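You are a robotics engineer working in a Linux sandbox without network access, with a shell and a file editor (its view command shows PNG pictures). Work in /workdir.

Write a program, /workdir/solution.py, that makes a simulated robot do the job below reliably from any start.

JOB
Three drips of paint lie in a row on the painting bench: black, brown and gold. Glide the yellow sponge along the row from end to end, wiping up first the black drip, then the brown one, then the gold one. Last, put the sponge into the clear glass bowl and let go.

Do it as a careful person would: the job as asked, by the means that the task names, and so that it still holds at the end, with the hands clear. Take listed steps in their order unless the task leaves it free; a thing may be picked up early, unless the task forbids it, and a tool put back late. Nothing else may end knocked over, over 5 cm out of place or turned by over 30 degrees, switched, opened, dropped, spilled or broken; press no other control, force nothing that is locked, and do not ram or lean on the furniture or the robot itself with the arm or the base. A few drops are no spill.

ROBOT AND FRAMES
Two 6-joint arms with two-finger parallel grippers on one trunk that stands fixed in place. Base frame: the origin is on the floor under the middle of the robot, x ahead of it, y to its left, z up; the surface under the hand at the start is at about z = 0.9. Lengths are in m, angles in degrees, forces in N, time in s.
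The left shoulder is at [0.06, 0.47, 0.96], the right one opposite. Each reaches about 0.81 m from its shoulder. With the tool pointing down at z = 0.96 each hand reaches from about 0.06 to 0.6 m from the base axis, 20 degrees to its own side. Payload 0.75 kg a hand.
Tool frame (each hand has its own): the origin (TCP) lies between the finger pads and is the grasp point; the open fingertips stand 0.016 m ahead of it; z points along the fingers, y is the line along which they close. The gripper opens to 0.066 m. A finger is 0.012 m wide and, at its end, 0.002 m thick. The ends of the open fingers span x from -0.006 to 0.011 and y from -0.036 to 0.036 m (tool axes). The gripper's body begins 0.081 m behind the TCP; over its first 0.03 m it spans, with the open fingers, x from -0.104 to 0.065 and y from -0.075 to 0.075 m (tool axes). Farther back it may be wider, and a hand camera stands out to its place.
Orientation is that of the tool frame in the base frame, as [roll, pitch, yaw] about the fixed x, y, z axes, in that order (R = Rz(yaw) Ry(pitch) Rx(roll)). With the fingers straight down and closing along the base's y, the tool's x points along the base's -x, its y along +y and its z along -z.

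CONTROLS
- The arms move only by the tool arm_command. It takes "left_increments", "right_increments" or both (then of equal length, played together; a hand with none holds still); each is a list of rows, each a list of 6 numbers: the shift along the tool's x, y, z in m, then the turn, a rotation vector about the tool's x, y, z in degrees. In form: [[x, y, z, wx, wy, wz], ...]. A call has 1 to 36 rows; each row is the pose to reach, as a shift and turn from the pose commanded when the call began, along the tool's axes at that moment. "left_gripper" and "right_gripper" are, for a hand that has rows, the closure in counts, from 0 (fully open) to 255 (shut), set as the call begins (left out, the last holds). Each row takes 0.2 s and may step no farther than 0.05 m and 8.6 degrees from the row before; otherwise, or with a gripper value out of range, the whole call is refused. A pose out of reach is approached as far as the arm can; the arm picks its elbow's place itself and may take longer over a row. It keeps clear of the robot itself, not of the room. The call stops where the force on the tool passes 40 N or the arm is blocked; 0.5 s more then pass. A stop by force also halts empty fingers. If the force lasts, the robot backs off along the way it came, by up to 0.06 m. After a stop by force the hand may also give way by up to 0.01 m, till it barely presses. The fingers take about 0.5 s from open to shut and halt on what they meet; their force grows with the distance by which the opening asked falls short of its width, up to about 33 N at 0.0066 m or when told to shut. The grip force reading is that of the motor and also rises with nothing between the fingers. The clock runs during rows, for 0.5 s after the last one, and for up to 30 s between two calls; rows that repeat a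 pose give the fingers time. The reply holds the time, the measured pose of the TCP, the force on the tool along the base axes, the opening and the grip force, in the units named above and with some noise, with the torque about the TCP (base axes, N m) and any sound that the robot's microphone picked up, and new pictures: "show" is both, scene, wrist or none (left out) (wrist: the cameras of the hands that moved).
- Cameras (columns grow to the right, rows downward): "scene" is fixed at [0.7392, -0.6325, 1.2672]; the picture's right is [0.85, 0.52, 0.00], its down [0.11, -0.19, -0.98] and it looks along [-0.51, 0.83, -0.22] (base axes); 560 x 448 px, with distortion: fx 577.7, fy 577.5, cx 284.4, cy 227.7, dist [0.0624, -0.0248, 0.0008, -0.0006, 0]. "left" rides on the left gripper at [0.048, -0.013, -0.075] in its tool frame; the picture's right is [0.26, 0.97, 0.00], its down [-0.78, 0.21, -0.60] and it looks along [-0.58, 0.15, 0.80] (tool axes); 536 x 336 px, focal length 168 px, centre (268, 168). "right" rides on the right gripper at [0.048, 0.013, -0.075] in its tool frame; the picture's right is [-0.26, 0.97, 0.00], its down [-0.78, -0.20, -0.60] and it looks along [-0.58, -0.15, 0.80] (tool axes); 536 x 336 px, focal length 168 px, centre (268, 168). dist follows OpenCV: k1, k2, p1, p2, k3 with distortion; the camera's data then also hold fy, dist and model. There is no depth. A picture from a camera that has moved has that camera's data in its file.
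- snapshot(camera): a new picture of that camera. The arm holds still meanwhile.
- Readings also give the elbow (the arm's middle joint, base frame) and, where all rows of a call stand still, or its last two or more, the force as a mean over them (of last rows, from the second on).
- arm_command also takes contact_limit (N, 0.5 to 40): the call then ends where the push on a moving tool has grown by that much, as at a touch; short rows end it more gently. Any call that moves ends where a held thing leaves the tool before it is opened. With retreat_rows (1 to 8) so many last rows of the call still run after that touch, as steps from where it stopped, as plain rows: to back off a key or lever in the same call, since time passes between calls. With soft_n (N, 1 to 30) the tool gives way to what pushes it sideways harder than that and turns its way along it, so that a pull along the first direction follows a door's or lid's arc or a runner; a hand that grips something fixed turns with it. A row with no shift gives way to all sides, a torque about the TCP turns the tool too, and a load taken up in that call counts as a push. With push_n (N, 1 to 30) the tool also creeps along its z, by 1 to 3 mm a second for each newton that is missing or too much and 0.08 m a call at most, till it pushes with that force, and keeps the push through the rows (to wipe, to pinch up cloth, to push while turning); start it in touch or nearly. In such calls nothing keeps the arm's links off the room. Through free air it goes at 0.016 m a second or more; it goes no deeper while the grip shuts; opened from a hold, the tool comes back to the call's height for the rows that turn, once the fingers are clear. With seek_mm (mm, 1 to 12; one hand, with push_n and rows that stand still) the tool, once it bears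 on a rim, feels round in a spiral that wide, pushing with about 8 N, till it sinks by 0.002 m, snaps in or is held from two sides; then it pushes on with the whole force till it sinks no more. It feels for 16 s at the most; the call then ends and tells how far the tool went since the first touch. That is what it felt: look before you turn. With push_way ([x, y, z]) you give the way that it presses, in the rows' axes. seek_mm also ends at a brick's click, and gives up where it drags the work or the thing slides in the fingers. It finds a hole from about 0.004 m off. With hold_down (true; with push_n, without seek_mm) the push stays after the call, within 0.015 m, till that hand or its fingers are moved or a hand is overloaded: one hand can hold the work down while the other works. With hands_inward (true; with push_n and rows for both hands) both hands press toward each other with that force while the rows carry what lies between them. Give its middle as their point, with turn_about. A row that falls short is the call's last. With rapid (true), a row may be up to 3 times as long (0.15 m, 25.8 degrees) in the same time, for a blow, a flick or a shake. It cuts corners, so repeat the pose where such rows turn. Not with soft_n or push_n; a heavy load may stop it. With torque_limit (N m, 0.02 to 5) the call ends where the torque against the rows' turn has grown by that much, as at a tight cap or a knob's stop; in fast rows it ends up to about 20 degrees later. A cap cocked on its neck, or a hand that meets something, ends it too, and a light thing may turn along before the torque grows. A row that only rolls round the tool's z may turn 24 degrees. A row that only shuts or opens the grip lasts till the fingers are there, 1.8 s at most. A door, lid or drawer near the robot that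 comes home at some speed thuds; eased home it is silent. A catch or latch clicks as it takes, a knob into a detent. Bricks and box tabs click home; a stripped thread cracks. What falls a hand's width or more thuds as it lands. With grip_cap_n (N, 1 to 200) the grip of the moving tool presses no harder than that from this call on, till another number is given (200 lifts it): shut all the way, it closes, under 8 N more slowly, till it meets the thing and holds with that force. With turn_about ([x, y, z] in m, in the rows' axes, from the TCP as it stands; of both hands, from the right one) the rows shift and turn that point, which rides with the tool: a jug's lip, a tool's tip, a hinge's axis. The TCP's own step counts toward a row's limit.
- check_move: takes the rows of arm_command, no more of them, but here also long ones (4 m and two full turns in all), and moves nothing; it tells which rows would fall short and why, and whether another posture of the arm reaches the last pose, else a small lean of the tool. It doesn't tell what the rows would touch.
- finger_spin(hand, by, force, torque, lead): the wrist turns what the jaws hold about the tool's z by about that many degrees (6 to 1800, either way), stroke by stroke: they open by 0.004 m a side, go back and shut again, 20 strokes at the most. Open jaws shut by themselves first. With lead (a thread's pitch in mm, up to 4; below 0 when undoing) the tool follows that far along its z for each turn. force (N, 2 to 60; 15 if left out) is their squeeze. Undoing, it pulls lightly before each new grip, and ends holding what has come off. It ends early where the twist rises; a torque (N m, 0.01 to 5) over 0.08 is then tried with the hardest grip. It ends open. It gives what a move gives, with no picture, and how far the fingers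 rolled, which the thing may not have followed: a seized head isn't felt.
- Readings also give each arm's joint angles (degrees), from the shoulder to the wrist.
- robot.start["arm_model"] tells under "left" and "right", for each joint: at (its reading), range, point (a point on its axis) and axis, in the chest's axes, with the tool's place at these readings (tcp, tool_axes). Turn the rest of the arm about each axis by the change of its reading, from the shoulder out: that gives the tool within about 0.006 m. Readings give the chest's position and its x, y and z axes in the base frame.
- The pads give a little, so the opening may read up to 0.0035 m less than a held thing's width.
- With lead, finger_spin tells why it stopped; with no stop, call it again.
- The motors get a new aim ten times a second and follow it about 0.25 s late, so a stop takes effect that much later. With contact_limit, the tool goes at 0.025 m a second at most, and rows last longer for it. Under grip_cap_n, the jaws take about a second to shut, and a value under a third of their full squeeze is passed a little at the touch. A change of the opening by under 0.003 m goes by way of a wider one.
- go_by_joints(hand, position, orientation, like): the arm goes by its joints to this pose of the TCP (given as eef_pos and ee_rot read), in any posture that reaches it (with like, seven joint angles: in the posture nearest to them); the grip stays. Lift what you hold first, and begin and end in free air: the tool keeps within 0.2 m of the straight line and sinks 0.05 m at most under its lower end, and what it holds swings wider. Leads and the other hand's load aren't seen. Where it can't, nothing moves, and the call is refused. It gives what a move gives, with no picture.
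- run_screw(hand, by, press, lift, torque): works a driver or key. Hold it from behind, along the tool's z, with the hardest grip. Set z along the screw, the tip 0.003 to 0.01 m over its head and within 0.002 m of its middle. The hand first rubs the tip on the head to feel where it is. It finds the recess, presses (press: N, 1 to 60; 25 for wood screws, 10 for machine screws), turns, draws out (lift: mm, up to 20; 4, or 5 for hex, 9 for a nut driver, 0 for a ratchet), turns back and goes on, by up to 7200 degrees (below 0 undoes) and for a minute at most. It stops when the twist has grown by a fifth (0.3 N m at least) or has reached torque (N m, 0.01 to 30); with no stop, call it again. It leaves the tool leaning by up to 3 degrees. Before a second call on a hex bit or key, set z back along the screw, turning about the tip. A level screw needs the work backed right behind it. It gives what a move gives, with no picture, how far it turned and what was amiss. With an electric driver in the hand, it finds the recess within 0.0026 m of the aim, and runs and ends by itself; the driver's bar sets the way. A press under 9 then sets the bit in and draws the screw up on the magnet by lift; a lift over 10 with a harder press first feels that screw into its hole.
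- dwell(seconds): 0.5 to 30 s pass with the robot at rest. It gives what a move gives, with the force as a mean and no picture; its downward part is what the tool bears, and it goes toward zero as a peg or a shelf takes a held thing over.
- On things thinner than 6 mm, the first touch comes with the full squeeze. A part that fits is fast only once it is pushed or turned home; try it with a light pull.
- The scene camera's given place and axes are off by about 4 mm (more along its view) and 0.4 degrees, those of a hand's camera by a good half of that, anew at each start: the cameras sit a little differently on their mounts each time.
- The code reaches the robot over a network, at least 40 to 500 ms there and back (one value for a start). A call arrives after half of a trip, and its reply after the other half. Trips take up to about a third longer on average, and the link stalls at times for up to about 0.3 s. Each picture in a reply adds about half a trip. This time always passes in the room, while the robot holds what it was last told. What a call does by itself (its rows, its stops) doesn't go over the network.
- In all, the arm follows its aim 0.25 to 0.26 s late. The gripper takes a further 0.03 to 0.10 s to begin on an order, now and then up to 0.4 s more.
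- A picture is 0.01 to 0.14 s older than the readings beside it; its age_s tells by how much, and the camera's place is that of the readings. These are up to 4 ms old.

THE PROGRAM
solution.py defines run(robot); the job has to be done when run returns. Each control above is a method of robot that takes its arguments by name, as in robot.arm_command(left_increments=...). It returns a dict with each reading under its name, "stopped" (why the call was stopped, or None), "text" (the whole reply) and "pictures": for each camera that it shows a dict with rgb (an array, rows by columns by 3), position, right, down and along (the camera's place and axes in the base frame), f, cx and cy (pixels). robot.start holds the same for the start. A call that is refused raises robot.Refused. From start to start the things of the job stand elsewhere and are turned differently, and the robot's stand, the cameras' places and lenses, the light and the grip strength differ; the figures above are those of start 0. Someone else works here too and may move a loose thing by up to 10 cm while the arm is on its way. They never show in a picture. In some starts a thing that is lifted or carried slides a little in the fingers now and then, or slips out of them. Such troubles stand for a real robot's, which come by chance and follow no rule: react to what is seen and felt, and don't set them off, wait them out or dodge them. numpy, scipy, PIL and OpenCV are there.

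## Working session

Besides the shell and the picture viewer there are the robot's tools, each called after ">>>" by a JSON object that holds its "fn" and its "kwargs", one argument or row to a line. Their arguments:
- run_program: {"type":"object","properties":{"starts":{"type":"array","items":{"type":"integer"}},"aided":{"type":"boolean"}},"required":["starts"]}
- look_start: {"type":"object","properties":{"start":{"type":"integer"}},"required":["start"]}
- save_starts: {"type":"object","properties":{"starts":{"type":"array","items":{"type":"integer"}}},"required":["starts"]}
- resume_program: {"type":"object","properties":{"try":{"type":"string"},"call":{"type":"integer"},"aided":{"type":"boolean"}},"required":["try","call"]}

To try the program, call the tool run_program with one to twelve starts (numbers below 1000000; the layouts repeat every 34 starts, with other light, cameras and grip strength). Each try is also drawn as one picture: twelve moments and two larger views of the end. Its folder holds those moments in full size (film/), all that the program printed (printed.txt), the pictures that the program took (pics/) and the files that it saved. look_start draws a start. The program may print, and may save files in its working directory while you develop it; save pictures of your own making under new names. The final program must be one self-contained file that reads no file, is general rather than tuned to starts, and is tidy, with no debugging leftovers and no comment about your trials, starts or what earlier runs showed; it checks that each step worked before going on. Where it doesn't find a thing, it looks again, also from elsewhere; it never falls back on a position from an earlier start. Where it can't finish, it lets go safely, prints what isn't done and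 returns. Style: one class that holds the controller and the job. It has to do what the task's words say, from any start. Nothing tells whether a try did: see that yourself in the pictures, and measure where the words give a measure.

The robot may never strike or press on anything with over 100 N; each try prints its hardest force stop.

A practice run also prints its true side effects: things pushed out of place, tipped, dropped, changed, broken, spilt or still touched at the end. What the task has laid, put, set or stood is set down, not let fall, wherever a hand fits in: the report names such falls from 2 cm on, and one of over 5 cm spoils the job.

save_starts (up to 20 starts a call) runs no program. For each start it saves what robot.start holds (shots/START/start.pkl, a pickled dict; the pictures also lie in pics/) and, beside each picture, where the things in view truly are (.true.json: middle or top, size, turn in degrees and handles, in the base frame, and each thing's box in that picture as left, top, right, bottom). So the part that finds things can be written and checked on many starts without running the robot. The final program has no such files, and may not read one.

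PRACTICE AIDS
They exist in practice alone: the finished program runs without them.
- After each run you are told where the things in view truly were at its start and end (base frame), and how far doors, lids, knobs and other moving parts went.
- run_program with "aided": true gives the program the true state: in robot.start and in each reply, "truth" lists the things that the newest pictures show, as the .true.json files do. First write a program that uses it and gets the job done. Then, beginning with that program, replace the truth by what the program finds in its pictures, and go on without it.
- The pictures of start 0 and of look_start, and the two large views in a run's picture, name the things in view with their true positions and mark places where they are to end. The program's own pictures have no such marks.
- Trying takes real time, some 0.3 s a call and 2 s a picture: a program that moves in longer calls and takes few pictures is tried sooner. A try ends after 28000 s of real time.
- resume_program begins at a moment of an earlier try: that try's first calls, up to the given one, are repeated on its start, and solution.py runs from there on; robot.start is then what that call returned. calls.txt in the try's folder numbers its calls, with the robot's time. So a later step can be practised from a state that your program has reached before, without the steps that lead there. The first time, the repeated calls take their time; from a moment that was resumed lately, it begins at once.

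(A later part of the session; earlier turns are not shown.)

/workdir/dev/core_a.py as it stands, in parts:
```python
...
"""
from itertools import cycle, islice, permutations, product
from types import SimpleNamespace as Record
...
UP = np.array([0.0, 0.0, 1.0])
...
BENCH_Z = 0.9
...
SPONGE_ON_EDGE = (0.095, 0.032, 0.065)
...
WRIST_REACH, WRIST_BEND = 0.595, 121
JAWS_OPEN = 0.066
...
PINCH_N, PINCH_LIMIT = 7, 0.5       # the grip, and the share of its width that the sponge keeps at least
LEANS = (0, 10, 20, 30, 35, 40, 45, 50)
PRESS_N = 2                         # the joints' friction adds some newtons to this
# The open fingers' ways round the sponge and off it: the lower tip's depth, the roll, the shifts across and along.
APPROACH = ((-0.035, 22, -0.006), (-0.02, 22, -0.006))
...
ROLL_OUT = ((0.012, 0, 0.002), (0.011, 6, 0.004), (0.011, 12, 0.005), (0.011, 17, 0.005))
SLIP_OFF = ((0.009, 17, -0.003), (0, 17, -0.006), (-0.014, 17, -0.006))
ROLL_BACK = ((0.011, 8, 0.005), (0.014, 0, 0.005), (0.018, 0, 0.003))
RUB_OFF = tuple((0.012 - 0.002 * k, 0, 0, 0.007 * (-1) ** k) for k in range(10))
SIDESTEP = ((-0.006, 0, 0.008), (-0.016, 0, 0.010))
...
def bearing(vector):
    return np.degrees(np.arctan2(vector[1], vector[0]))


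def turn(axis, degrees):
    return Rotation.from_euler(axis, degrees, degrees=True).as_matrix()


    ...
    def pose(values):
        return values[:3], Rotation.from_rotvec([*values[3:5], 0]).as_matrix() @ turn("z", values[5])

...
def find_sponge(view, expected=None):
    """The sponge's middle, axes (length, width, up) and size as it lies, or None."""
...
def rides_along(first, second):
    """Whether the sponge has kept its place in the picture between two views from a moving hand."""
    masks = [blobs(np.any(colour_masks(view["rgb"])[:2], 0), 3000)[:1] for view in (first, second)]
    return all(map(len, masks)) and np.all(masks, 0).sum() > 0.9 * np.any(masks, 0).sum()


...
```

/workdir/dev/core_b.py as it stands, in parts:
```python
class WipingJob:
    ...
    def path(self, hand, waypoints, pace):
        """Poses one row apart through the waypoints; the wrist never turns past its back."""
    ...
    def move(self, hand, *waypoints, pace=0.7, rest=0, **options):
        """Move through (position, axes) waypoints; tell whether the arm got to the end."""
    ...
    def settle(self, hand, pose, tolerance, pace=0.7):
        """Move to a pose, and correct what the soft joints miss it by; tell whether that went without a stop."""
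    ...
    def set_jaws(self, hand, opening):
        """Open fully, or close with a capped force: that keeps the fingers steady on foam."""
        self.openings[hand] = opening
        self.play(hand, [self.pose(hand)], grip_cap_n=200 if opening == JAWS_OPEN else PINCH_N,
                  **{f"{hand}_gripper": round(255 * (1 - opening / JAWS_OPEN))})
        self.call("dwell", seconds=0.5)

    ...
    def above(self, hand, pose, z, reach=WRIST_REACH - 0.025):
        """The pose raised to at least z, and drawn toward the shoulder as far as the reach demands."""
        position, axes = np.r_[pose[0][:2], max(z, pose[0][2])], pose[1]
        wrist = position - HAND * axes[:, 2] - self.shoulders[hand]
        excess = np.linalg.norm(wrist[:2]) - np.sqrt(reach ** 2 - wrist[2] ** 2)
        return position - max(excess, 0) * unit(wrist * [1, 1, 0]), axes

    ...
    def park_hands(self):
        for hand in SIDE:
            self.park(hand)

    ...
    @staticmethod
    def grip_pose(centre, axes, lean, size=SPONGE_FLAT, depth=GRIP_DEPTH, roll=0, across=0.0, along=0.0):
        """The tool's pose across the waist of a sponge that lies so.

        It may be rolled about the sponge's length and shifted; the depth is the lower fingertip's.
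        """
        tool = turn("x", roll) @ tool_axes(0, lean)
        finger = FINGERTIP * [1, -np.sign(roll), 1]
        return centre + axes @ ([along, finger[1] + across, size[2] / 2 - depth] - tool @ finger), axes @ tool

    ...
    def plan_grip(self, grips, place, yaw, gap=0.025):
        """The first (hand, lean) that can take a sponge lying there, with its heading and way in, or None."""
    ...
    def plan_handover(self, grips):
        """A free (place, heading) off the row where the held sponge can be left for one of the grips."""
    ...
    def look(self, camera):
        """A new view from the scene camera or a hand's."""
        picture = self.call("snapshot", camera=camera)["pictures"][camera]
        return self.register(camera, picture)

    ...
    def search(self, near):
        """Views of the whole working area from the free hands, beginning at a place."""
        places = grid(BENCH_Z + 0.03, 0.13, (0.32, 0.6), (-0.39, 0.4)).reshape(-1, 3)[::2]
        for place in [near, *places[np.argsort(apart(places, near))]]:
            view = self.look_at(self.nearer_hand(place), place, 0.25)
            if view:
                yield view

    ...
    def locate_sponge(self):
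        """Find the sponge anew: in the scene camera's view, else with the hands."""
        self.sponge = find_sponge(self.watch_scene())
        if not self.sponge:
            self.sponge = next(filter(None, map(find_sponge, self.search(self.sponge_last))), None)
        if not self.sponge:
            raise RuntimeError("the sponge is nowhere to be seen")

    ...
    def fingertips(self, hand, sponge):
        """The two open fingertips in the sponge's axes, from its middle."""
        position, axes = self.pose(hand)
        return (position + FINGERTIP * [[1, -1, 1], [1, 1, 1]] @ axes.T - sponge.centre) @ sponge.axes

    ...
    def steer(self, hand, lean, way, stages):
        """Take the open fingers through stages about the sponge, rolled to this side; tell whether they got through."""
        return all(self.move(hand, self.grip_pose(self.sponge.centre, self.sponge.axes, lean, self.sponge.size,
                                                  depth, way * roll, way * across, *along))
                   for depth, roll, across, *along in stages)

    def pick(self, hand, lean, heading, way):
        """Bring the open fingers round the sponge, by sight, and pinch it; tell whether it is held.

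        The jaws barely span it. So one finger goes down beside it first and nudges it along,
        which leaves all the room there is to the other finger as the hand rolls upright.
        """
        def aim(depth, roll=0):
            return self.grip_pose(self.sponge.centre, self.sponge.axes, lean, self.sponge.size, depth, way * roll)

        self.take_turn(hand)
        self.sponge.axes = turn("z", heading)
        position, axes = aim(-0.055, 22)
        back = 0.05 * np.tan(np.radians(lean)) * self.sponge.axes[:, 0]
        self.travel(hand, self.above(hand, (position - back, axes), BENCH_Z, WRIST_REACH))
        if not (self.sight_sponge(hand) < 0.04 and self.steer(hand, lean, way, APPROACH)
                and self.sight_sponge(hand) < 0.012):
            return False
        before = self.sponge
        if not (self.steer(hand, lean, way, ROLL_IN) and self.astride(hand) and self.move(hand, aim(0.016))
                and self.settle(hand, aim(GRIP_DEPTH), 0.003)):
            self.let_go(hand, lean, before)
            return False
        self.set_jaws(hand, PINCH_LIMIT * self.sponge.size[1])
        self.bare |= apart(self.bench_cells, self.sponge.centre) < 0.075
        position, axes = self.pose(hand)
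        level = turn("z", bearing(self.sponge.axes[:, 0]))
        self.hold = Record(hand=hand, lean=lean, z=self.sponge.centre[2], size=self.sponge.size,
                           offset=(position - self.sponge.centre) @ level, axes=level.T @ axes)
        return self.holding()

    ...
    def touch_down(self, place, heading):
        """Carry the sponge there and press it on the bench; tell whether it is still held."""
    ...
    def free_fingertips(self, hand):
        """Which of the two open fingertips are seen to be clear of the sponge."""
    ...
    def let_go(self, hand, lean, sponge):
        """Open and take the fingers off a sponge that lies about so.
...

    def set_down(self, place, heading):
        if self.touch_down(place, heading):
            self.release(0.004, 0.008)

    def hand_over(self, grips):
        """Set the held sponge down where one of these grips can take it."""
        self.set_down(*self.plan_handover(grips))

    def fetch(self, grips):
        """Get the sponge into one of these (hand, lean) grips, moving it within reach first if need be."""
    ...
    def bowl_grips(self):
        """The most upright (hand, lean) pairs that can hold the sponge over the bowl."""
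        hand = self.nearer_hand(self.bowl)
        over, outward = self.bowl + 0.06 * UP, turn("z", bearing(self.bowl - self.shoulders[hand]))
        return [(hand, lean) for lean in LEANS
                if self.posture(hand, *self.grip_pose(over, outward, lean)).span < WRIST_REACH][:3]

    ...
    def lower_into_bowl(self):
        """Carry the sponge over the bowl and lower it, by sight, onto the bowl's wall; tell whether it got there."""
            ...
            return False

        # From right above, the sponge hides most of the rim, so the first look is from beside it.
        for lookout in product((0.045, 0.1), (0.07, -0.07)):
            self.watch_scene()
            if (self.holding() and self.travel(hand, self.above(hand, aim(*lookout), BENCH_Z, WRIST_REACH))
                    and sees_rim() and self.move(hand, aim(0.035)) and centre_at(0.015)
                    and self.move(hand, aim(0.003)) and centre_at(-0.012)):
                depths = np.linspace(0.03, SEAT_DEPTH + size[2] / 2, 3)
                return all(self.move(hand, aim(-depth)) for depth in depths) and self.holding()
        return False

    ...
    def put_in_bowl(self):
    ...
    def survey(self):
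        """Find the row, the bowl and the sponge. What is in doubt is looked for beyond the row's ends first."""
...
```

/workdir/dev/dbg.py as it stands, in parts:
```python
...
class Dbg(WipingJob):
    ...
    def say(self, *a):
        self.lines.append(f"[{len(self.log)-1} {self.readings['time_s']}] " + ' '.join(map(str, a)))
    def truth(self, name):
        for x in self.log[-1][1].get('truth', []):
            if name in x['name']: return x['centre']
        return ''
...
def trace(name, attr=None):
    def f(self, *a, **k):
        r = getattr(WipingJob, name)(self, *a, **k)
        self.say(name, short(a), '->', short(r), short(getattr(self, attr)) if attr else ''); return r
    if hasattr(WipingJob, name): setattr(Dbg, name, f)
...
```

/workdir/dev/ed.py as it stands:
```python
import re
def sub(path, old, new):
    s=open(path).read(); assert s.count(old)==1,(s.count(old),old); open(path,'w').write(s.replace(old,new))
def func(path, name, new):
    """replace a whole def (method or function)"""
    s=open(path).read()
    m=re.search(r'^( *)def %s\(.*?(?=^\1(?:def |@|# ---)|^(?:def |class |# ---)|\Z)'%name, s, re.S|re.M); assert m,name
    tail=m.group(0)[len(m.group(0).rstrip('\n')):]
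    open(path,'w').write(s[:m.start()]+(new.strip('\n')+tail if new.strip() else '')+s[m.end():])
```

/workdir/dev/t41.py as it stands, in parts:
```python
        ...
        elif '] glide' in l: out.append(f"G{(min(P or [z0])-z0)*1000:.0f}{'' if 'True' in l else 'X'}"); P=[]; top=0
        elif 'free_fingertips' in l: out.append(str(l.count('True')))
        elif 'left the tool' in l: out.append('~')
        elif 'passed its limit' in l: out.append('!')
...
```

View /workdir/out/a.png

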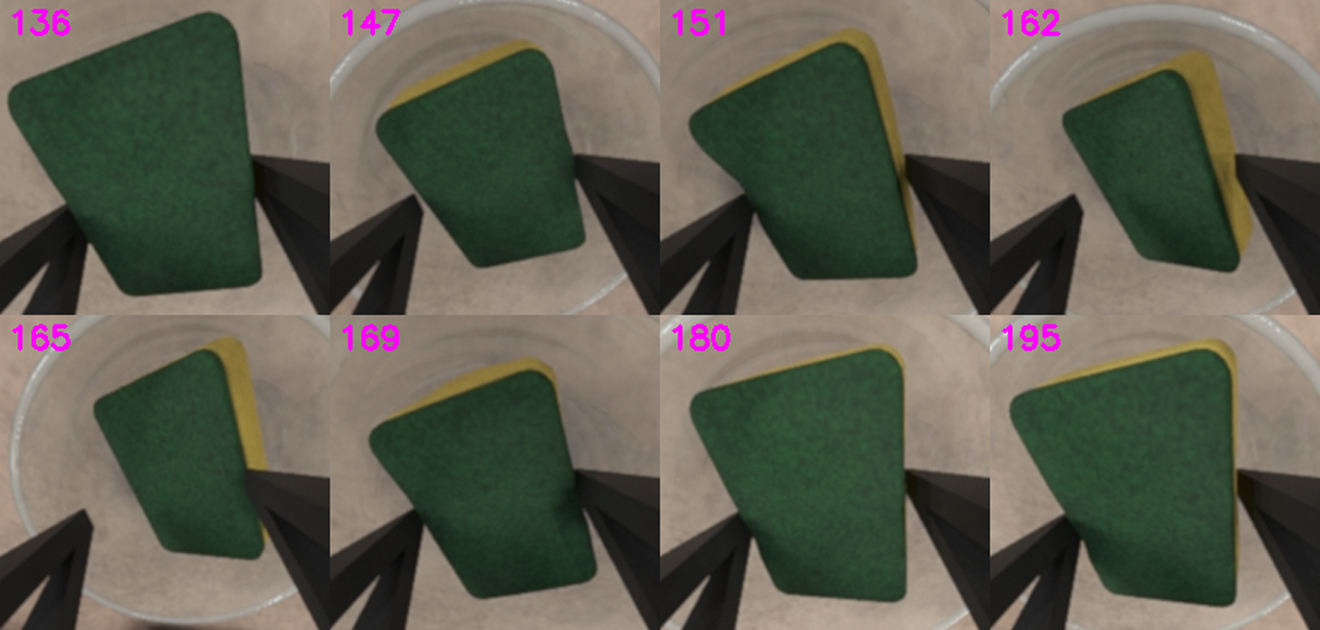

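```bash
cd /workdir/dev; cp core_a.py core_a.v5; cp core_b.py core_b.v5; cat > e17.py <<'E'

SEAT_DEPTH = 0.039
def EXP(j):
    def st(h):
        t = j.truth('sponge'); return f"{(j.pose(h)[0][2]-.9)*1000:.0f}/{(t[2]-.9)*1000 if t else -1:.0f}"
    def rel(top):
        hold, j.hold = j.hold, None; h = hold.hand
        position, axes = j.pose(h); level = turn("z", bearing((axes @ hold.axes.T)[:, 0]))
        centre = j.sponge_last = position - level @ hold.offset; sp = j.sponge = Record(centre=centre, axes=level, size=hold.size)
        out = [f'{h[0]}{hold.lean}', st(h)]
        up = lambda d: j.above(h, (position + d * UP, axes), BENCH_Z, WRIST_REACH + 0.005)
        for r in (0.005, 0.01, top, top): j.move(h, up(r))
        out.append(st(h)); j.set_jaws(h, JAWS_OPEN); out += ['o', st(h)]
        for r in (0.008, 0.016, 0.026): j.move(h, up(top + r)); out.append(st(h))
        free = j.free_fingertips(h); out.append(''.join('FT'[int(x)] for x in free))
        j.say('REL', *out)
        if not free.all():
            j.move(h, up(0.01)); j.let_go(h, hold.lean, sp)
    j.survey()
    for lean in (50, 0, 35, 45, 20):
        for _ in range(3):
            if not j.sponge: j.locate_sponge()
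            grip = j.plan_grip([('left', l) for l in sorted(LEANS, key=lambda l: abs(l - lean))], j.sponge.centre, bearing(j.sponge.axes[:, 0]))
            if j.pick(*grip): break
        place = j.sponge.centre if lean != 50 else j.plan_handover([('right', 30)])[0] * 0.5 + 0.5 * j.sponge.centre
        if j.touch_down(place, bearing(place - j.shoulders['left'])): rel(0.017)
    j.fetch(j.bowl_grips())
    if j.lower_into_bowl(): rel(0.012)
    j.park_hands()
E
cat core_a.py core_b.py dbg.py e17.py > ../solution.py
```

```text
(no output)
```

>>> {"fn": "run_program", "kwargs": {
  "starts": [44,52,53,58,59,36,45,46],
  "aided": true
}}

```text
start 44: the program crashed; ended at 320 s after 282 calls; force stops 0; side effects: sponge is still touched; picture: runs/040_start44/film.png
truly, at the start (base frame, m): sponge middle [0.375, 0.096, 0.916]; glass test bowl middle [0.487, -0.303, 0.94], turned -101.0 degrees; blue mould plunger middle [0.64, 0.105, 0.932], turned -90.0 degrees; kitchen scale tare button middle [0.614, -0.225, 0.919], slid to -0.0 (shut 0.0, open 0.002)
truly, at the end (base frame, m): sponge middle [0.382, -0.02, 0.918]; glass test bowl middle [0.487, -0.303, 0.94], turned -101.0 degrees; blue mould plunger middle [0.64, 0.105, 0.932], turned -90.0 degrees; teaspoon middle [0.655, -0.035, 0.907], turned -6.0 degrees; kitchen scale tare button middle [0.614, -0.225, 0.919], slid to -0.0 (shut 0.0, open 0.002); kitchen scale middle [0.7, -0.17, 0.909], turned -90.0 degrees; blue mould sleeve middle [0.7, 0.21, 0.937], turned -90.0 degrees
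truly, parts that move: kitchen scale tare button slides from 0 (shut) to 2 (open) mm: -0 at the start, -0 to -0 on the way, -0 at the end
Traceback (most recent call last):
  File "solution.py", line 1152, in run
    try: (EXP(j) if 'EXP' in globals() else j.run())
          ~~~^^^
  File "solution.py", line 1181, in EXP
    j.fetch(j.bowl_grips())
    ~~~~~~~^^^^^^^^^^^^^^^^
  File "solution.py", line 949, in fetch
    self.hand_over(grips)
    ~~~~~~~~~~~~~~^^^^^^^
  File "solution.py", line 933, in hand_over
    self.set_down(*self.plan_handover(grips))
    ~~~~~~~~~~~~~^^^^^^^^^^^^^^^^^^^^^^^^^^^^
  File "solution.py", line 929, in set_down
    self.release(0.004, 0.008)
    ~~~~~~~~~~~~^^^^^^^^^^^^^^
  File "solution.py", line 925, in release
    self.let_go(hold.hand, hold.lean, Record(centre=centre, axes=level, size=hold.size))
    ~~~~~~~~~~~^^^^^^^^^^^^^^^^^^^^^^^^^^^^^^^^^^^^^^^^^^^^^^^^^^^^^^^^^^^^^^^^^^^^^^^^^
  File "solution.py", line 1136, in f
    r = getattr(WipingJob, name)(self, *a, **k)
  File "solution.py", line 915, in let_go
    raise RuntimeError("the sponge clings to the fingers")
RuntimeError: the sponge clings to the fingers

start 52: the program ran to its end; ended at 310 s after 265 calls; force stops 0; side effects: none; picture: runs/040_start52/film.png
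truly, at the start (base frame, m): sponge middle [0.345, 0.217, 0.916]; glass test bowl middle [0.361, -0.349, 0.94], turned 76.0 degrees; mint green paintbrush middle [0.587, 0.505, 0.904], turned -12.0 degrees; kitchen scale tare button middle [0.564, -0.325, 0.919], slid to -0.0 (shut 0.0, open 0.002)
truly, at the end (base frame, m): sponge middle [0.361, -0.349, 0.943]; glass test bowl middle [0.361, -0.349, 0.94], turned 76.0 degrees; kitchen scale tare button middle [0.564, -0.325, 0.919], slid to -0.0 (shut 0.0, open 0.002); pink weighing bowl middle [0.65, -0.455, 0.926], turned -90.0 degrees; shower steamer middle [0.63, -0.625, 0.921], turned -90.0 degrees
truly, parts that move: kitchen scale tare button slides from 0 (shut) to 2 (open) mm: -0 at the start, -0 to -0 on the way, -0 at the end; turntable plate turns from 0 (shut) to 360 (open) degrees: 0 at the start, 0 to 0 on the way, 0 at the end; dial turns from 0 (shut) to 355 (open) degrees: 0 at the start, 0 to 0 on the way, 0 at the end

start 53: the program ran to its end; ended at 356 s after 268 calls; force stops 0; side effects: none; picture: runs/040_start53/film.png
truly, at the start (base frame, m): sponge middle [0.372, 0.267, 0.916]; glass test bowl middle [0.481, -0.347, 0.94], turned 96.0 degrees; blue mould plunger middle [0.64, 0.105, 0.932], turned -90.0 degrees; kitchen scale tare button middle [0.614, -0.225, 0.919], slid to -0.0 (shut 0.0, open 0.002)
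truly, at the end (base frame, m): sponge middle [0.482, -0.346, 0.94]; glass test bowl middle [0.481, -0.347, 0.94], turned 96.0 degrees
truly, parts that move: kitchen scale tare button slides from 0 (shut) to 2 (open) mm: -0 at the start, -0 to -0 on the way, -0 at the end; dial turns from 0 (shut) to 355 (open) degrees: 0 at the start, 0 to 0 on the way, 0 at the end

start 58: the program ran to its end; ended at 304 s after 289 calls; force stops 0; side effects: none; picture: runs/040_start58/film.png
truly, at the start (base frame, m): sponge middle [0.381, 0.256, 0.916]; glass test bowl middle [0.422, -0.335, 0.94], turned -152.0 degrees; kitchen scale tare button middle [0.564, -0.275, 0.919], slid to -0.0 (shut 0.0, open 0.002); mint green paintbrush middle [0.587, 0.555, 0.904], turned -12.0 degrees; teaspoon middle [0.605, -0.085, 0.907], turned -6.0 degrees; kitchen scale middle [0.65, -0.22, 0.909], turned -90.0 degrees; blue mould plunger middle [0.59, 0.055, 0.932], turned -90.0 degrees
truly, at the end (base frame, m): sponge middle [0.422, -0.336, 0.942]; glass test bowl middle [0.422, -0.335, 0.94], turned -152.0 degrees; mint green paintbrush middle [0.587, 0.555, 0.904], turned -12.0 degrees; kitchen scale tare button middle [0.564, -0.275, 0.919], slid to -0.0 (shut 0.0, open 0.002); shower steamer middle [0.63, -0.575, 0.921], turned -90.0 degrees; pink weighing bowl middle [0.65, -0.405, 0.926], turned -90.0 degrees; shower steamer middle [0.63, -0.65, 0.921], turned -90.0 degrees
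truly, parts that move: kitchen scale tare button slides from 0 (shut) to 2 (open) mm: -0 at the start, -0 to -0 on the way, -0 at the end; turntable plate turns from 0 (shut) to 360 (open) degrees: 0 at the start, 0 to 0 on the way, 0 at the end; dial turns from 0 (shut) to 355 (open) degrees: 0 at the start, 0 to 0 on the way, 0 at the end

start 59: the program ran to its end; ended at 336 s after 292 calls; force stops 0; side effects: none; picture: runs/040_start59/film.png
truly, at the start (base frame, m): sponge middle [0.483, 0.3, 0.916]; glass test bowl middle [0.302, -0.182, 0.94], turned -87.0 degrees; blue mould plunger middle [0.59, 0.205, 0.932], turned -90.0 degrees; shower steamer middle [0.63, -0.5, 0.921], turned -90.0 degrees; shower steamer middle [0.63, -0.425, 0.921], turned -90.0 degrees; blue mould sleeve middle [0.65, 0.31, 0.937], turned -90.0 degrees
truly, at the end (base frame, m): sponge middle [0.301, -0.183, 0.939]; glass test bowl middle [0.302, -0.182, 0.94], turned -87.0 degrees; shower steamer middle [0.63, -0.5, 0.921], turned -90.0 degrees; shower steamer middle [0.63, -0.425, 0.921], turned -90.0 degrees
truly, parts that move: turntable plate turns from 0 (shut) to 360 (open) degrees: 0 at the start, 0 to 0 on the way, 0 at the end; kitchen scale tare button slides from 0 (shut) to 2 (open) mm: -0 at the start, -0 to -0 on the way, -0 at the end

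start 36: the program crashed; ended at 138 s after 107 calls; force stops 0; side effects: sponge is still touched; picture: runs/040_start36/film.png
truly, at the start (base frame, m): sponge middle [0.49, 0.38, 0.916]; glass test bowl middle [0.43, -0.193, 0.94], turned 24.0 degrees; blue mould plunger middle [0.64, 0.155, 0.932], turned -90.0 degrees; shower steamer middle [0.68, -0.475, 0.921], turned -90.0 degrees
truly, at the end (base frame, m): sponge middle [0.473, 0.213, 0.922]; glass test bowl middle [0.43, -0.193, 0.94], turned 24.0 degrees; blue mould plunger middle [0.64, 0.155, 0.932], turned -90.0 degrees; blue mould sleeve middle [0.7, 0.26, 0.937], turned -90.0 degrees; teaspoon middle [0.655, 0.015, 0.907], turned -6.0 degrees; steel mixing bowl middle [0.81, 0.11, 0.941], turned -90.0 degrees; kitchen scale middle [0.7, -0.12, 0.909], turned -90.0 degrees; kitchen scale tare button middle [0.614, -0.175, 0.919], slid to -0.0 (shut 0.0, open 0.002)
truly, parts that move: kitchen scale tare button slides from 0 (shut) to 2 (open) mm: -0 at the start, -0 to -0 on the way, -0 at the end; turntable plate turns from 0 (shut) to 360 (open) degrees: 0 at the start, 0 to 0 on the way, 0 at the end
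Traceback (most recent call last):
  File "solution.py", line 1152, in run
    try: (EXP(j) if 'EXP' in globals() else j.run())
          ~~~^^^
  File "solution.py", line 1180, in EXP
    if j.touch_down(place, bearing(place - j.shoulders['left'])): rel(0.017)
                                                                  ~~~^^^^^^^
  File "solution.py", line 1172, in rel
    j.move(h, up(0.01)); j.let_go(h, hold.lean, sp)
                         ~~~~~~~~^^^^^^^^^^^^^^^^^^
  File "solution.py", line 1136, in f
    r = getattr(WipingJob, name)(self, *a, **k)
  File "solution.py", line 915, in let_go
    raise RuntimeError("the sponge clings to the fingers")
RuntimeError: the sponge clings to the fingers

start 45: the program ran to its end; ended at 267 s after 269 calls; force stops 0; side effects: none; picture: runs/040_start45/film.png
truly, at the start (base frame, m): sponge middle [0.361, 0.352, 0.916]; glass test bowl middle [0.36, -0.165, 0.94], turned -126.0 degrees; blue mould plunger middle [0.59, 0.205, 0.932], turned -90.0 degrees; shower steamer middle [0.63, -0.5, 0.921], turned -90.0 degrees; shower steamer middle [0.63, -0.425, 0.921], turned -90.0 degrees; blue mould sleeve middle [0.65, 0.31, 0.937], turned -90.0 degrees; teaspoon middle [0.605, 0.065, 0.907], turned -6.0 degrees
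truly, at the end (base frame, m): sponge middle [0.361, -0.164, 0.94]; glass test bowl middle [0.36, -0.165, 0.94], turned -126.0 degrees; shower steamer middle [0.63, -0.5, 0.921], turned -90.0 degrees; shower steamer middle [0.63, -0.425, 0.921], turned -90.0 degrees
truly, parts that move: kitchen scale tare button slides from 0 (shut) to 2 (open) mm: -0 at the start, -0 to -0 on the way, -0 at the end; dial turns from 0 (shut) to 355 (open) degrees: 0 at the start, 0 to 0 on the way, 0 at the end

start 46: the program ran to its end; ended at 388 s after 342 calls; force stops 0; side effects: none; picture: runs/040_start46/film.png
truly, at the start (base frame, m): sponge middle [0.478, 0.314, 0.916]; glass test bowl middle [0.322, -0.305, 0.94], turned -6.0 degrees; kitchen scale tare button middle [0.564, -0.225, 0.919], slid to -0.0 (shut 0.0, open 0.002); blue mould plunger middle [0.59, 0.105, 0.932], turned -90.0 degrees
truly, at the end (base frame, m): sponge middle [0.323, -0.305, 0.939]; glass test bowl middle [0.322, -0.305, 0.94], turned -6.0 degrees; mint green paintbrush middle [0.587, 0.605, 0.904], turned -12.0 degrees; shower steamer middle [0.63, -0.525, 0.921], turned -90.0 degrees; shower steamer middle [0.63, -0.6, 0.921], turned -90.0 degrees; kitchen scale tare button middle [0.564, -0.225, 0.919], slid to -0.0 (shut 0.0, open 0.002); pink weighing bowl middle [0.65, -0.355, 0.926], turned -90.0 degrees
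truly, parts that move: kitchen scale tare button slides from 0 (shut) to 2 (open) mm: -0 at the start, -0 to -0 on the way, -0 at the end; turntable plate turns from 0 (shut) to 360 (open) degrees: 0 at the start, 0 to 0 on the way, 0 at the end; dial turns from 0 (shut) to 355 (open) degrees: 0 at the start, 0 to 0 on the way, 0 at the end
```

```bash
cd /workdir/dev; for f in ../runs/040_*; do echo $f; grep REL $f/trace.txt | sed 's/ [0-9.]*\] REL//'; done; python3 t41.py 40
```

```text
../runs/040_start36
[43 l50 20/16 37/26 o 38/16 40/16 44/16 47/16 TF
../runs/040_start44
[37 l50 25/16 42/30 o 44/16 50/16 57/16 66/16 TT
[73 l0 29/16 44/28 o 46/16 51/16 62/16 73/16 TT
[108 l35 33/17 52/34 o 54/16 55/16 66/16 76/16 TT
[142 l35 34/17 52/34 o 54/16 56/16 66/16 75/16 TT
[177 l20 31/16 51/34 o 52/16 54/16 63/16 75/16 TT
../runs/040_start45
[35 l50 30/16 49/32 o 51/16 52/16 62/16 73/16 TT
[69 l0 33/17 52/34 o 54/16 56/16 66/16 77/16 TT
[104 l35 37/17 55/34 o 56/16 60/16 70/16 80/16 TT
[139 l35 36/17 54/33 o 54/16 60/16 70/16 79/16 TT
[173 l20 35/17 54/33 o 55/16 57/16 69/16 79/16 TT
[266 r0 60/41 73/53 o 73/40 81/40 88/40 99/40 TT
../runs/040_start46
[36 l50 41/24 59/42 o 60/16 65/16 75/16 84/16 TT
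[70 l0 34/17 54/36 o 55/16 56/16 66/16 77/16 TT
[105 l35 33/17 52/34 o 52/16 55/16 66/16 76/16 TT
[165 l35 36/17 53/33 o 54/16 59/16 68/16 79/16 TT
[199 l20 36/17 55/35 o 56/16 58/16 69/16 79/16 TT
[321 r0 57/42 70/54 o 70/44 77/50 85/57 95/67 FF
../runs/040_start52
[36 l50 47/35 65/57 o 66/16 72/16 81/16 90/16 TT
[71 l0 33/16 52/33 o 53/16 55/16 66/16 77/16 TT
[106 l35 27/16 48/36 o 48/16 49/16 60/16 70/16 TT
[141 l35 27/16 47/35 o 47/16 48/16 59/16 70/16 TT
[176 l20 27/16 46/32 o 46/16 51/16 57/16 70/16 TT
[262 r0 52/41 65/53 o 64/43 71/46 80/43 90/43 TT
../runs/040_start53
[36 l50 30/16 48/34 o 49/16 52/16 63/16 72/16 TT
[70 l0 31/16 48/31 o 48/16 57/16 64/16 74/16 TT
[105 l35 31/16 49/32 o 50/16 55/16 66/16 74/16 TT
[141 l35 35/16 54/33 o 55/16 58/16 67/16 78/16 TT
[176 l20 34/16 52/33 o 52/16 60/16 63/16 78/16 TT
[265 r10 63/41 77/54 o 78/40 80/40 90/40 101/40 TT
../runs/040_start58
[45 l50 23/16 40/30 o 41/16 40/16 41/16 44/16 FF
[93 l0 32/16 52/35 o 52/16 55/16 64/16 76/16 TT
[128 l35 32/16 50/34 o 52/16 54/16 66/16 75/16 TT
[163 l35 35/16 52/32 o 53/16 57/16 68/16 79/16 TT
[198 l20 35/17 56/36 o 56/16 57/16 67/16 79/16 TT
[286 r0 61/44 72/55 o 73/42 81/42 90/42 100/42 TT
../runs/040_start59
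[38 l50 29/16 53/38 o 54/16 55/16 54/16 55/16 TT
[72 l0 30/16 47/30 o 49/16 53/16 63/16 72/16 TT
[107 l35 29/16 48/34 o 50/16 52/16 62/16 72/16 TT
[142 l35 30/17 48/33 o 49/16 52/16 64/16 73/16 TT
[177 l20 31/16 48/32 o 48/16 56/16 65/16 73/16 TT
[289 r20 61/47 74/58 o 74/39 79/39 88/39 99/39 TT
36:o l50?^???1?1?1??1?1?0??0??0??0??0??0??1?10
44: l50?^2 l0_2 l35_2 l35_2 l20_2 l0_00?0?0?00?0??0?0?0?
45: l50??^2 l0_2 l35_2 l35_2 l20_2 l0_012 r0B2
46: l50???^2 l0_2 l35_2a12 l35X l35_2 l20_2 l0_000012 r0B022
52: l50???^2 l0_2 l35_2 l35_2 l20_2 l0_1?2 r0B2
53: l50?^2 l0_2 l35_2 l35_2 l20_2 l0??_12 r10B2
58:oo l50??^???012 l0_2 l35_2 l35_2 l20_2 l0_12 r0B2
59: l50??^???2? l0_2 l35_2 l35_2 l20_2 l0_12a12 r20X r20B2
```

```bash
cd /workdir/dev; cat > /tmp/e.py <<'E'
import sys,re; sys.path.insert(0,'.')
from ed import *
A,B='core_a.py','core_b.py'
s=open(A).read()
s=re.sub(r'^(ROLL_OUT|SLIP_OFF|ROLL_BACK|RUB_OFF|SIDESTEP) = .*\n','',s,flags=re.M)
s=re.sub(r'^SEAT_DEPTH = .*\n',"SEAT_DEPTH = 0.041                  # of the sponge's middle under the rim, when it rests in the bowl\n",s,flags=re.M)
open(A,'w').write(s)
sub(A,"# The open fingers' ways round the sponge and off it: the lower tip's depth, the roll, the shifts across and along.",
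      "EASE_OFF = 0.01                     # how far the hand is above the sponge's rest when it opens\n# The open fingers' way round the sponge: the lower tip's depth, the roll and the shift across.")
sub(A,"from itertools import cycle, islice, permutations, product","from itertools import permutations, product")
sub(B,"roll=0, across=0.0, along=0.0):","roll=0, across=0.0):")
sub(B,"([along, finger[1]","([0, finger[1]")
sub(B,'''way * across, *along))
                   for depth, roll, across, *along in stages)''','''way * across))
                   for depth, roll, across in stages)''')
func(B,'free_fingertips','''
    def rise(self, hand, pose, by):
        """Go to the pose raised by so much."""
        self.settle(hand, self.above(hand, pose, pose[0][2] + by, WRIST_REACH + 0.005), 0.003)

    def clear_of_sponge(self, hand):
        """Whether both open fingertips are seen to be off the sponge."""
        view = self.look(hand)
        seen = find_sponge(view, self.sponge)
        if not seen:
            self.rise(hand, self.pose(hand), 0.015)
            return not rides_along(view, self.look(hand))
        self.sponge = seen
        tips, half = self.fingertips(hand, seen), np.array(seen.size) / 2
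        return (seen.size == SPONGE_ON_EDGE or (abs(tips.mean(0)) > half + 0.005)[:2].any()
                or tips[:, 2].min() > half[2] + 0.002)
''')
func(B,'let_go','''
    def let_go(self, hand, sponge):
        """Open, and lift the fingers off a sponge that lies about so.

        It may jam askew between the open jaws and come along. Another pinch squares it, and it slides out.
        """
        self.sponge, pose = sponge, self.pose(hand)
        overlap = sponge.size[2] / 2 - self.fingertips(hand, sponge)[:, 2].min()
        self.set_jaws(hand, JAWS_OPEN)
        for height in np.repeat((0.007, 0.014, 0.021), 3):
            self.rise(hand, pose, overlap + height)
            if self.clear_of_sponge(hand):
                return
            self.set_jaws(hand, PINCH_LIMIT * sponge.size[1])
            self.set_jaws(hand, JAWS_OPEN)
        self.busy_hands.remove(hand)    # it stays where it is, so as not to carry the sponge off
        raise RuntimeError("the sponge clings to the fingers")
''')
func(B,'release','''
    def release(self):
        """Let go of the sponge, which is held just off its rest."""
        hold, self.hold = self.hold, None
        position, axes = self.pose(hold.hand)
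        level = turn("z", bearing((axes @ hold.axes.T)[:, 0]))
        self.sponge_last = position - level @ hold.offset - EASE_OFF * UP
        self.let_go(hold.hand, Record(centre=self.sponge_last, axes=level, size=hold.size))
''')
func(B,'set_down','''
    def set_down(self, place, heading):
        if self.touch_down(place, heading):
            self.rise(self.hold.hand, self.pose(self.hold.hand), EASE_OFF)
            self.release()
''')
sub(B,"self.let_go(hand, lean, before)","self.let_go(hand, before)")
sub(B,'''                depths = np.linspace(0.03, SEAT_DEPTH + size[2] / 2, 3)
''','''                depths = np.linspace(0.027, SEAT_DEPTH - EASE_OFF + size[2] / 2, 3)
''')
sub('dbg.py','free_fingertips','clear_of_sponge')
sub('t41.py',"elif 'free_fingertips' in l: out.append(str(l.count('True')))","elif 'free_fingertips' in l: out.append(str(l.count('True')))\n        elif 'clear_of_sponge' in l: out.append('+' if 'True' in l else '0')")
E
python3 /tmp/e.py
cat > t49.py <<'E'
# releases: tcp z / sponge z
import sys,re,glob,numpy as np
for n in sys.argv[1:]:
  for f in sorted(glob.glob(f'/workdir/runs/{int(n):03d}_*/trace.txt')):
    out=[]; seq=[]; tag=''
    for l in open(f):
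        m=re.search(r'\. (.) (\d+) (P?) ?\[([-\d., ]+)\].*\] ([\d.]+) [-\d.]+ (\[[-\d., ]+\])? *$',l)
        if m:
            z=float(m.group(4).split(',')[2]); t=eval(m.group(6))[2] if m.group(6) else np.nan
            seq.append([float(m.group(5))>.064,f'{(z-.9)*1000:.0f}/{(t-.9)*1000:.0f}',l[1:].split()[0]])
        elif '] pick' in l: a=l.split('(')[1].split(','); tag=a[0][0]+a[1]; seq=seq[-1:]
        elif 'astride' in l and 'False' in l: tag='a'; seq=seq[-2:]; seq[0][0]=False
        elif 'lower_into' in l: tag+='B'
        elif 'clear_of' in l: seq[-1][1]+='+' if 'True' in l else 'X'
        elif 'let_go' in l:
            k=[x[0] for x in seq].index(True); S=seq[max(k-1,0):]
            bad=any('X' in x[1] for x in S)
            out.append(f'{tag}{"#"+S[0][2] if bad else ""} '+' '.join((('' if x[0] else 'c')+x[1]) for x in (S if bad else [S[0],S[-1]])))
    print(re.search(r'start(\d+)',f).group(1),' | '.join(out))
E
cat > e18.py <<'E'

def EXP(j):
    global EASE_OFF
    j.survey()
    place = j.sponge.centre
    for lean, EASE_OFF in ((0, .01), (0, .002), (35, .01), (35, .002), (20, .005)):
        for _ in range(4):
            if not j.sponge: j.locate_sponge()
            grip = j.plan_grip([('left', l) for l in sorted(LEANS, key=lambda l: abs(l - lean))], j.sponge.centre, bearing(j.sponge.axes[:, 0]))
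            if j.pick(*grip): break
        j.hand_over([('left', 50)])
    EASE_OFF = .01
    j.put_in_bowl()
E
cat core_a.py core_b.py dbg.py e18.py > ../solution.py
```

```text
(no output)
```

>>> {"fn": "run_program", "kwargs": {
  "starts": [44,52,53,58,59,36,45,46],
  "aided": true
}}

```text
start 44: the program ran to its end; ended at 367 s after 302 calls; force stops 0; side effects: none; picture: runs/041_start44/film.png
truly, at the start (base frame, m): sponge middle [0.375, 0.096, 0.916]; glass test bowl middle [0.487, -0.303, 0.94], turned -101.0 degrees; blue mould plunger middle [0.64, 0.105, 0.932], turned -90.0 degrees; kitchen scale tare button middle [0.614, -0.225, 0.919], slid to -0.0 (shut 0.0, open 0.002)
truly, at the end (base frame, m): sponge middle [0.488, -0.305, 0.94]; glass test bowl middle [0.487, -0.303, 0.94], turned -101.0 degrees
truly, parts that move: kitchen scale tare button slides from 0 (shut) to 2 (open) mm: -0 at the start, -0 to -0 on the way, -0 at the end; dial turns from 0 (shut) to 355 (open) degrees: 0 at the start, 0 to 0 on the way, 0 at the end

start 52: the program ran to its end; ended at 298 s after 250 calls; force stops 0; side effects: none; picture: runs/041_start52/film.png
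truly, at the start (base frame, m): sponge middle [0.345, 0.217, 0.916]; glass test bowl middle [0.361, -0.349, 0.94], turned 76.0 degrees; mint green paintbrush middle [0.587, 0.505, 0.904], turned -12.0 degrees; kitchen scale tare button middle [0.564, -0.325, 0.919], slid to -0.0 (shut 0.0, open 0.002)
truly, at the end (base frame, m): sponge middle [0.361, -0.349, 0.943]; glass test bowl middle [0.361, -0.349, 0.94], turned 76.0 degrees; kitchen scale tare button middle [0.564, -0.325, 0.919], slid to -0.0 (shut 0.0, open 0.002); pink weighing bowl middle [0.65, -0.455, 0.926], turned -90.0 degrees; shower steamer middle [0.63, -0.625, 0.921], turned -90.0 degrees
truly, parts that move: kitchen scale tare button slides from 0 (shut) to 2 (open) mm: -0 at the start, -0 to -0 on the way, -0 at the end; turntable plate turns from 0 (shut) to 360 (open) degrees: 0 at the start, 0 to 0 on the way, 0 at the end; dial turns from 0 (shut) to 355 (open) degrees: 0 at the start, 0 to 0 on the way, 0 at the end

start 53: the program ran to its end; ended at 329 s after 243 calls; force stops 0; side effects: none; picture: runs/041_start53/film.png
truly, at the start (base frame, m): sponge middle [0.372, 0.267, 0.916]; glass test bowl middle [0.481, -0.347, 0.94], turned 96.0 degrees; blue mould plunger middle [0.64, 0.105, 0.932], turned -90.0 degrees; kitchen scale tare button middle [0.614, -0.225, 0.919], slid to -0.0 (shut 0.0, open 0.002)
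truly, at the end (base frame, m): sponge middle [0.482, -0.347, 0.94]; glass test bowl middle [0.481, -0.347, 0.94], turned 96.0 degrees
truly, parts that move: kitchen scale tare button slides from 0 (shut) to 2 (open) mm: -0 at the start, -0 to -0 on the way, -0 at the end; dial turns from 0 (shut) to 355 (open) degrees: 0 at the start, 0 to 0 on the way, 0 at the end

start 58: the program ran to its end; ended at 305 s after 279 calls; force stops 0; side effects: none; picture: runs/041_start58/film.png
truly, at the start (base frame, m): sponge middle [0.381, 0.256, 0.916]; glass test bowl middle [0.422, -0.335, 0.94], turned -152.0 degrees; kitchen scale tare button middle [0.564, -0.275, 0.919], slid to -0.0 (shut 0.0, open 0.002); mint green paintbrush middle [0.587, 0.555, 0.904], turned -12.0 degrees; teaspoon middle [0.605, -0.085, 0.907], turned -6.0 degrees; kitchen scale middle [0.65, -0.22, 0.909], turned -90.0 degrees; blue mould plunger middle [0.59, 0.055, 0.932], turned -90.0 degrees
truly, at the end (base frame, m): sponge middle [0.423, -0.335, 0.941]; glass test bowl middle [0.422, -0.335, 0.94], turned -152.0 degrees; mint green paintbrush middle [0.587, 0.555, 0.904], turned -12.0 degrees; kitchen scale tare button middle [0.564, -0.275, 0.919], slid to -0.0 (shut 0.0, open 0.002); shower steamer middle [0.63, -0.575, 0.921], turned -90.0 degrees; pink weighing bowl middle [0.65, -0.405, 0.926], turned -90.0 degrees
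truly, parts that move: kitchen scale tare button slides from 0 (shut) to 2 (open) mm: -0 at the start, -0 to -0 on the way, -0 at the end; turntable plate turns from 0 (shut) to 360 (open) degrees: 0 at the start, 0 to 0 on the way, 0 at the end; dial turns from 0 (shut) to 355 (open) degrees: 0 at the start, 0 to 0 on the way, 0 at the end

start 59: the program ran to its end; ended at 319 s after 265 calls; force stops 0; side effects: none; picture: runs/041_start59/film.png
truly, at the start (base frame, m): sponge middle [0.483, 0.3, 0.916]; glass test bowl middle [0.302, -0.182, 0.94], turned -87.0 degrees; blue mould plunger middle [0.59, 0.205, 0.932], turned -90.0 degrees; shower steamer middle [0.63, -0.5, 0.921], turned -90.0 degrees; shower steamer middle [0.63, -0.425, 0.921], turned -90.0 degrees; blue mould sleeve middle [0.65, 0.31, 0.937], turned -90.0 degrees
truly, at the end (base frame, m): sponge middle [0.302, -0.181, 0.94]; glass test bowl middle [0.302, -0.182, 0.94], turned -87.0 degrees; shower steamer middle [0.63, -0.5, 0.921], turned -90.0 degrees; shower steamer middle [0.63, -0.425, 0.921], turned -90.0 degrees
truly, parts that move: turntable plate turns from 0 (shut) to 360 (open) degrees: 0 at the start, 0 to 0 on the way, 0 at the end; kitchen scale tare button slides from 0 (shut) to 2 (open) mm: -0 at the start, -0 to -0 on the way, -0 at the end

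start 36: the program ran to its end; ended at 476 s after 329 calls; force stops 0; side effects: none; picture: runs/041_start36/film.png
truly, at the start (base frame, m): sponge middle [0.49, 0.38, 0.916]; glass test bowl middle [0.43, -0.193, 0.94], turned 24.0 degrees; blue mould plunger middle [0.64, 0.155, 0.932], turned -90.0 degrees; shower steamer middle [0.68, -0.475, 0.921], turned -90.0 degrees
truly, at the end (base frame, m): sponge middle [0.429, -0.192, 0.94]; glass test bowl middle [0.43, -0.193, 0.94], turned 24.0 degrees
truly, parts that move: kitchen scale tare button slides from 0 (shut) to 2 (open) mm: -0 at the start, -0 to -0 on the way, -0 at the end; turntable plate turns from 0 (shut) to 360 (open) degrees: 0 at the start, 0 to 0 on the way, 0 at the end; dial turns from 0 (shut) to 355 (open) degrees: 0 at the start, 0 to 0 on the way, 0 at the end

start 45: the program ran to its end; ended at 246 s after 241 calls; force stops 0; side effects: none; picture: runs/041_start45/film.png
truly, at the start (base frame, m): sponge middle [0.361, 0.352, 0.916]; glass test bowl middle [0.36, -0.165, 0.94], turned -126.0 degrees; blue mould plunger middle [0.59, 0.205, 0.932], turned -90.0 degrees; shower steamer middle [0.63, -0.5, 0.921], turned -90.0 degrees; shower steamer middle [0.63, -0.425, 0.921], turned -90.0 degrees; blue mould sleeve middle [0.65, 0.31, 0.937], turned -90.0 degrees; teaspoon middle [0.605, 0.065, 0.907], turned -6.0 degrees
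truly, at the end (base frame, m): sponge middle [0.364, -0.163, 0.94]; glass test bowl middle [0.36, -0.164, 0.94], turned -125.0 degrees; shower steamer middle [0.63, -0.5, 0.921], turned -90.0 degrees; shower steamer middle [0.63, -0.425, 0.921], turned -90.0 degrees
truly, parts that move: turntable plate turns from 0 (shut) to 360 (open) degrees: 0 at the start, 0 to 0 on the way, 0 at the end; kitchen scale tare button slides from 0 (shut) to 2 (open) mm: -0 at the start, -0 to -0 on the way, -0 at the end; dial turns from 0 (shut) to 355 (open) degrees: 0 at the start, 0 to 0 on the way, 0 at the end

start 46: the program ran to its end; ended at 348 s after 281 calls; force stops 0; side effects: none; picture: runs/041_start46/film.png
truly, at the start (base frame, m): sponge middle [0.478, 0.314, 0.916]; glass test bowl middle [0.322, -0.305, 0.94], turned -6.0 degrees; kitchen scale tare button middle [0.564, -0.225, 0.919], slid to -0.0 (shut 0.0, open 0.002); blue mould plunger middle [0.59, 0.105, 0.932], turned -90.0 degrees
truly, at the end (base frame, m): sponge middle [0.323, -0.306, 0.94]; glass test bowl middle [0.322, -0.305, 0.94], turned -6.0 degrees; mint green paintbrush middle [0.587, 0.605, 0.904], turned -12.0 degrees; shower steamer middle [0.63, -0.525, 0.921], turned -90.0 degrees; shower steamer middle [0.63, -0.6, 0.921], turned -90.0 degrees; kitchen scale tare button middle [0.564, -0.225, 0.919], slid to -0.0 (shut 0.0, open 0.002); pink weighing bowl middle [0.65, -0.355, 0.926], turned -90.0 degrees
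truly, parts that move: kitchen scale tare button slides from 0 (shut) to 2 (open) mm: -0 at the start, -0 to -0 on the way, -0 at the end; turntable plate turns from 0 (shut) to 360 (open) degrees: 0 at the start, 0 to 0 on the way, 0 at the end; airbrush power button slides from 0 (shut) to 2 (open) mm: -0 at the start, -0 to -0 on the way, -0 at the end; dial turns from 0 (shut) to 355 (open) degrees: 0 at the start, 0 to 0 on the way, 0 at the end
```

```bash
cd /workdir/dev; python3 t49.py 41; python3 t41.py 41
```

```text
36 l0#33 c38/22 38/16 54/22X c57/23 57/16 57/16+ | l0 c28/16 58/16+ | l35 c38/21 56/16+ | l35#132 c28/16 28/16 50/19 56/23X c57/16 57/16 57/16+ | l20#170 c31/17 31/17 50/35 58/43X c59/42 60/44 56/41X c55/38 55/39 58/42X c58/39 58/41 59/42 63/46X c64/44 65/16 64/16+ | l0#230 c39/21 39/16 55/22X c57/16 57/16 55/16X c53/16 51/16 55/16+ | r20B#281 c70/52 69/41 79/44 84/45X c85/41 85/40 85/40X c85/40 85/40 86/40X c87/40 87/40 88/40 91/40X c92/40 93/40 88/40X c87/40 87/40 93/40X c95/40 96/40 96/40+
44 l0 c38/21 53/16+ | l0#58 c28/16 28/16 43/16 48/16X c52/16 54/16 51/16X c49/16 49/16 52/16+ | l35#102 c38/21 40/16 55/21 59/25X c61/16 62/16 59/16+ | l35 c29/16 57/16+ | l20#172 c35/19 36/16 46/20 55/28X c58/27 59/16 57/16+ | l0#212 c34/20 31/16 53/21 47/17X c44/16 44/16 51/16+ | r10B#259 c72/51 70/43 86/49 81/44 83/46X c84/42 85/40 86/40X c87/40 88/40 87/40X c86/40 86/40 90/40X c92/40 92/40 89/40 90/40X c94/40 94/40 94/40+
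45 l0 c43/26 61/16+ | l0 c35/17 60/16+ | l35 c34/22 52/16+ | l35 c28/17 54/16+ | l20#146 c34/18 35/16 55/21X c58/16 58/16 59/16+ | l0 c39/21 60/16+ | r0B#224 c66/48 65/42 79/44 83/46X c84/43 84/40 83/40+
46 l0#28 c39/22 40/16 55/23X c57/16 58/16 58/16+ | l0 c33/17 58/16+ | l35#95 c43/27 43/16 61/28X c62/28 63/16 61/16+ | l35#132 c35/18 35/16 52/21 56/24X c57/16 57/16 60/16 55/16+ | l20 c37/19 62/16+ | l0 c37/21 54/16+ | r0B#241 c62/47 61/42 82/57X c86/56 86/41 81/41X c81/40 81/40 83/40X c84/40 85/40 88/40X c89/40 89/40 90/40X c90/40 91/40 90/40+
52 l0#27 c40/22 41/16 55/22 59/25X c60/16 61/16 58/16+ | l0#64 c33/17 33/16 54/22 60/25X c64/16 65/16 59/16+ | l35 c38/24 53/16+ | l35#131 c30/16 30/16 57/22X c60/17 61/16 56/16+ | l20 c32/17 53/16+ | l0 c39/19 60/16+ | r0B c64/51 82/43+
53 l0 c42/24 60/16+ | l0#58 c33/17 34/16 55/29 61/33X c64/31 64/16 62/16+ | l35 c37/25 55/16+ | l35 c26/16 52/16+ | l20 c32/19 59/16+ | l0#187 c43/22 46/16 56/29 61/34X c57/25 63/16 47/17 62/16+ | r10B c68/50 81/40+
58 l0#35 c42/25 43/16 56/21X c60/16 60/16 61/16+ | l0#71 c29/16 29/16 51/25 56/25X c60/26 60/16 53/16X c52/16 52/16 58/16+ | l35 c39/23 54/16+ | l35 c28/16 57/16+ | l20 c34/18 58/16+ | l0#208 c35/18 32/16 51/22X c55/16 57/16 46/16 51/16X c52/16 52/16 51/16X c48/16 49/16 64/16 58/16+ | r10B c70/49 82/41+
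59 l0 c44/24 55/16+ | l0#60 c33/17 33/16 53/22 60/26X c60/16 60/16 62/16 56/16 60/16+ | l35 c41/26 56/16+ | l35#130 c27/16 27/16 53/21X c56/16 57/16 53/16+ | l20 c32/17 54/16+ | l0 c36/22 54/16+ | r20B#236 c65/52 64/42 80/45X c84/45 85/41 83/41X c81/40 80/40 79/40X c80/40 80/40 85/40 89/40+
36:o l0_0~+ l0_+ l35_+ l35_0+ l20_0000+ l0_00+ r20B000000+oI
44: l0_+ l0_00+ l35_0+ l35_+ l20_0+ l0_0+ r10B00000+oI
45: l0_+ l0_+ l35_+ l35_+ l20_0+ l0_+ r0B0+oI
46: l0_0+ l0_+ l35_0+ l35_0+ l20_+ l0_+ r0B00000+oI
52: l0_0+ l0_0+ l35_+ l35_0+ l20_+ l0_+ r0B+oI
53: l0_+ l0_0+ l35_+ l35_+ l20_+ l0_0~+ r10B+oI
58:oo l0_0+ l0_00+ l35_+ l35_+ l20_+ l0_000+ r10B+oI
59: l0_+ l0_0+ l35_+ l35_0+ l20_+ l0_+ r20B000+oI
```

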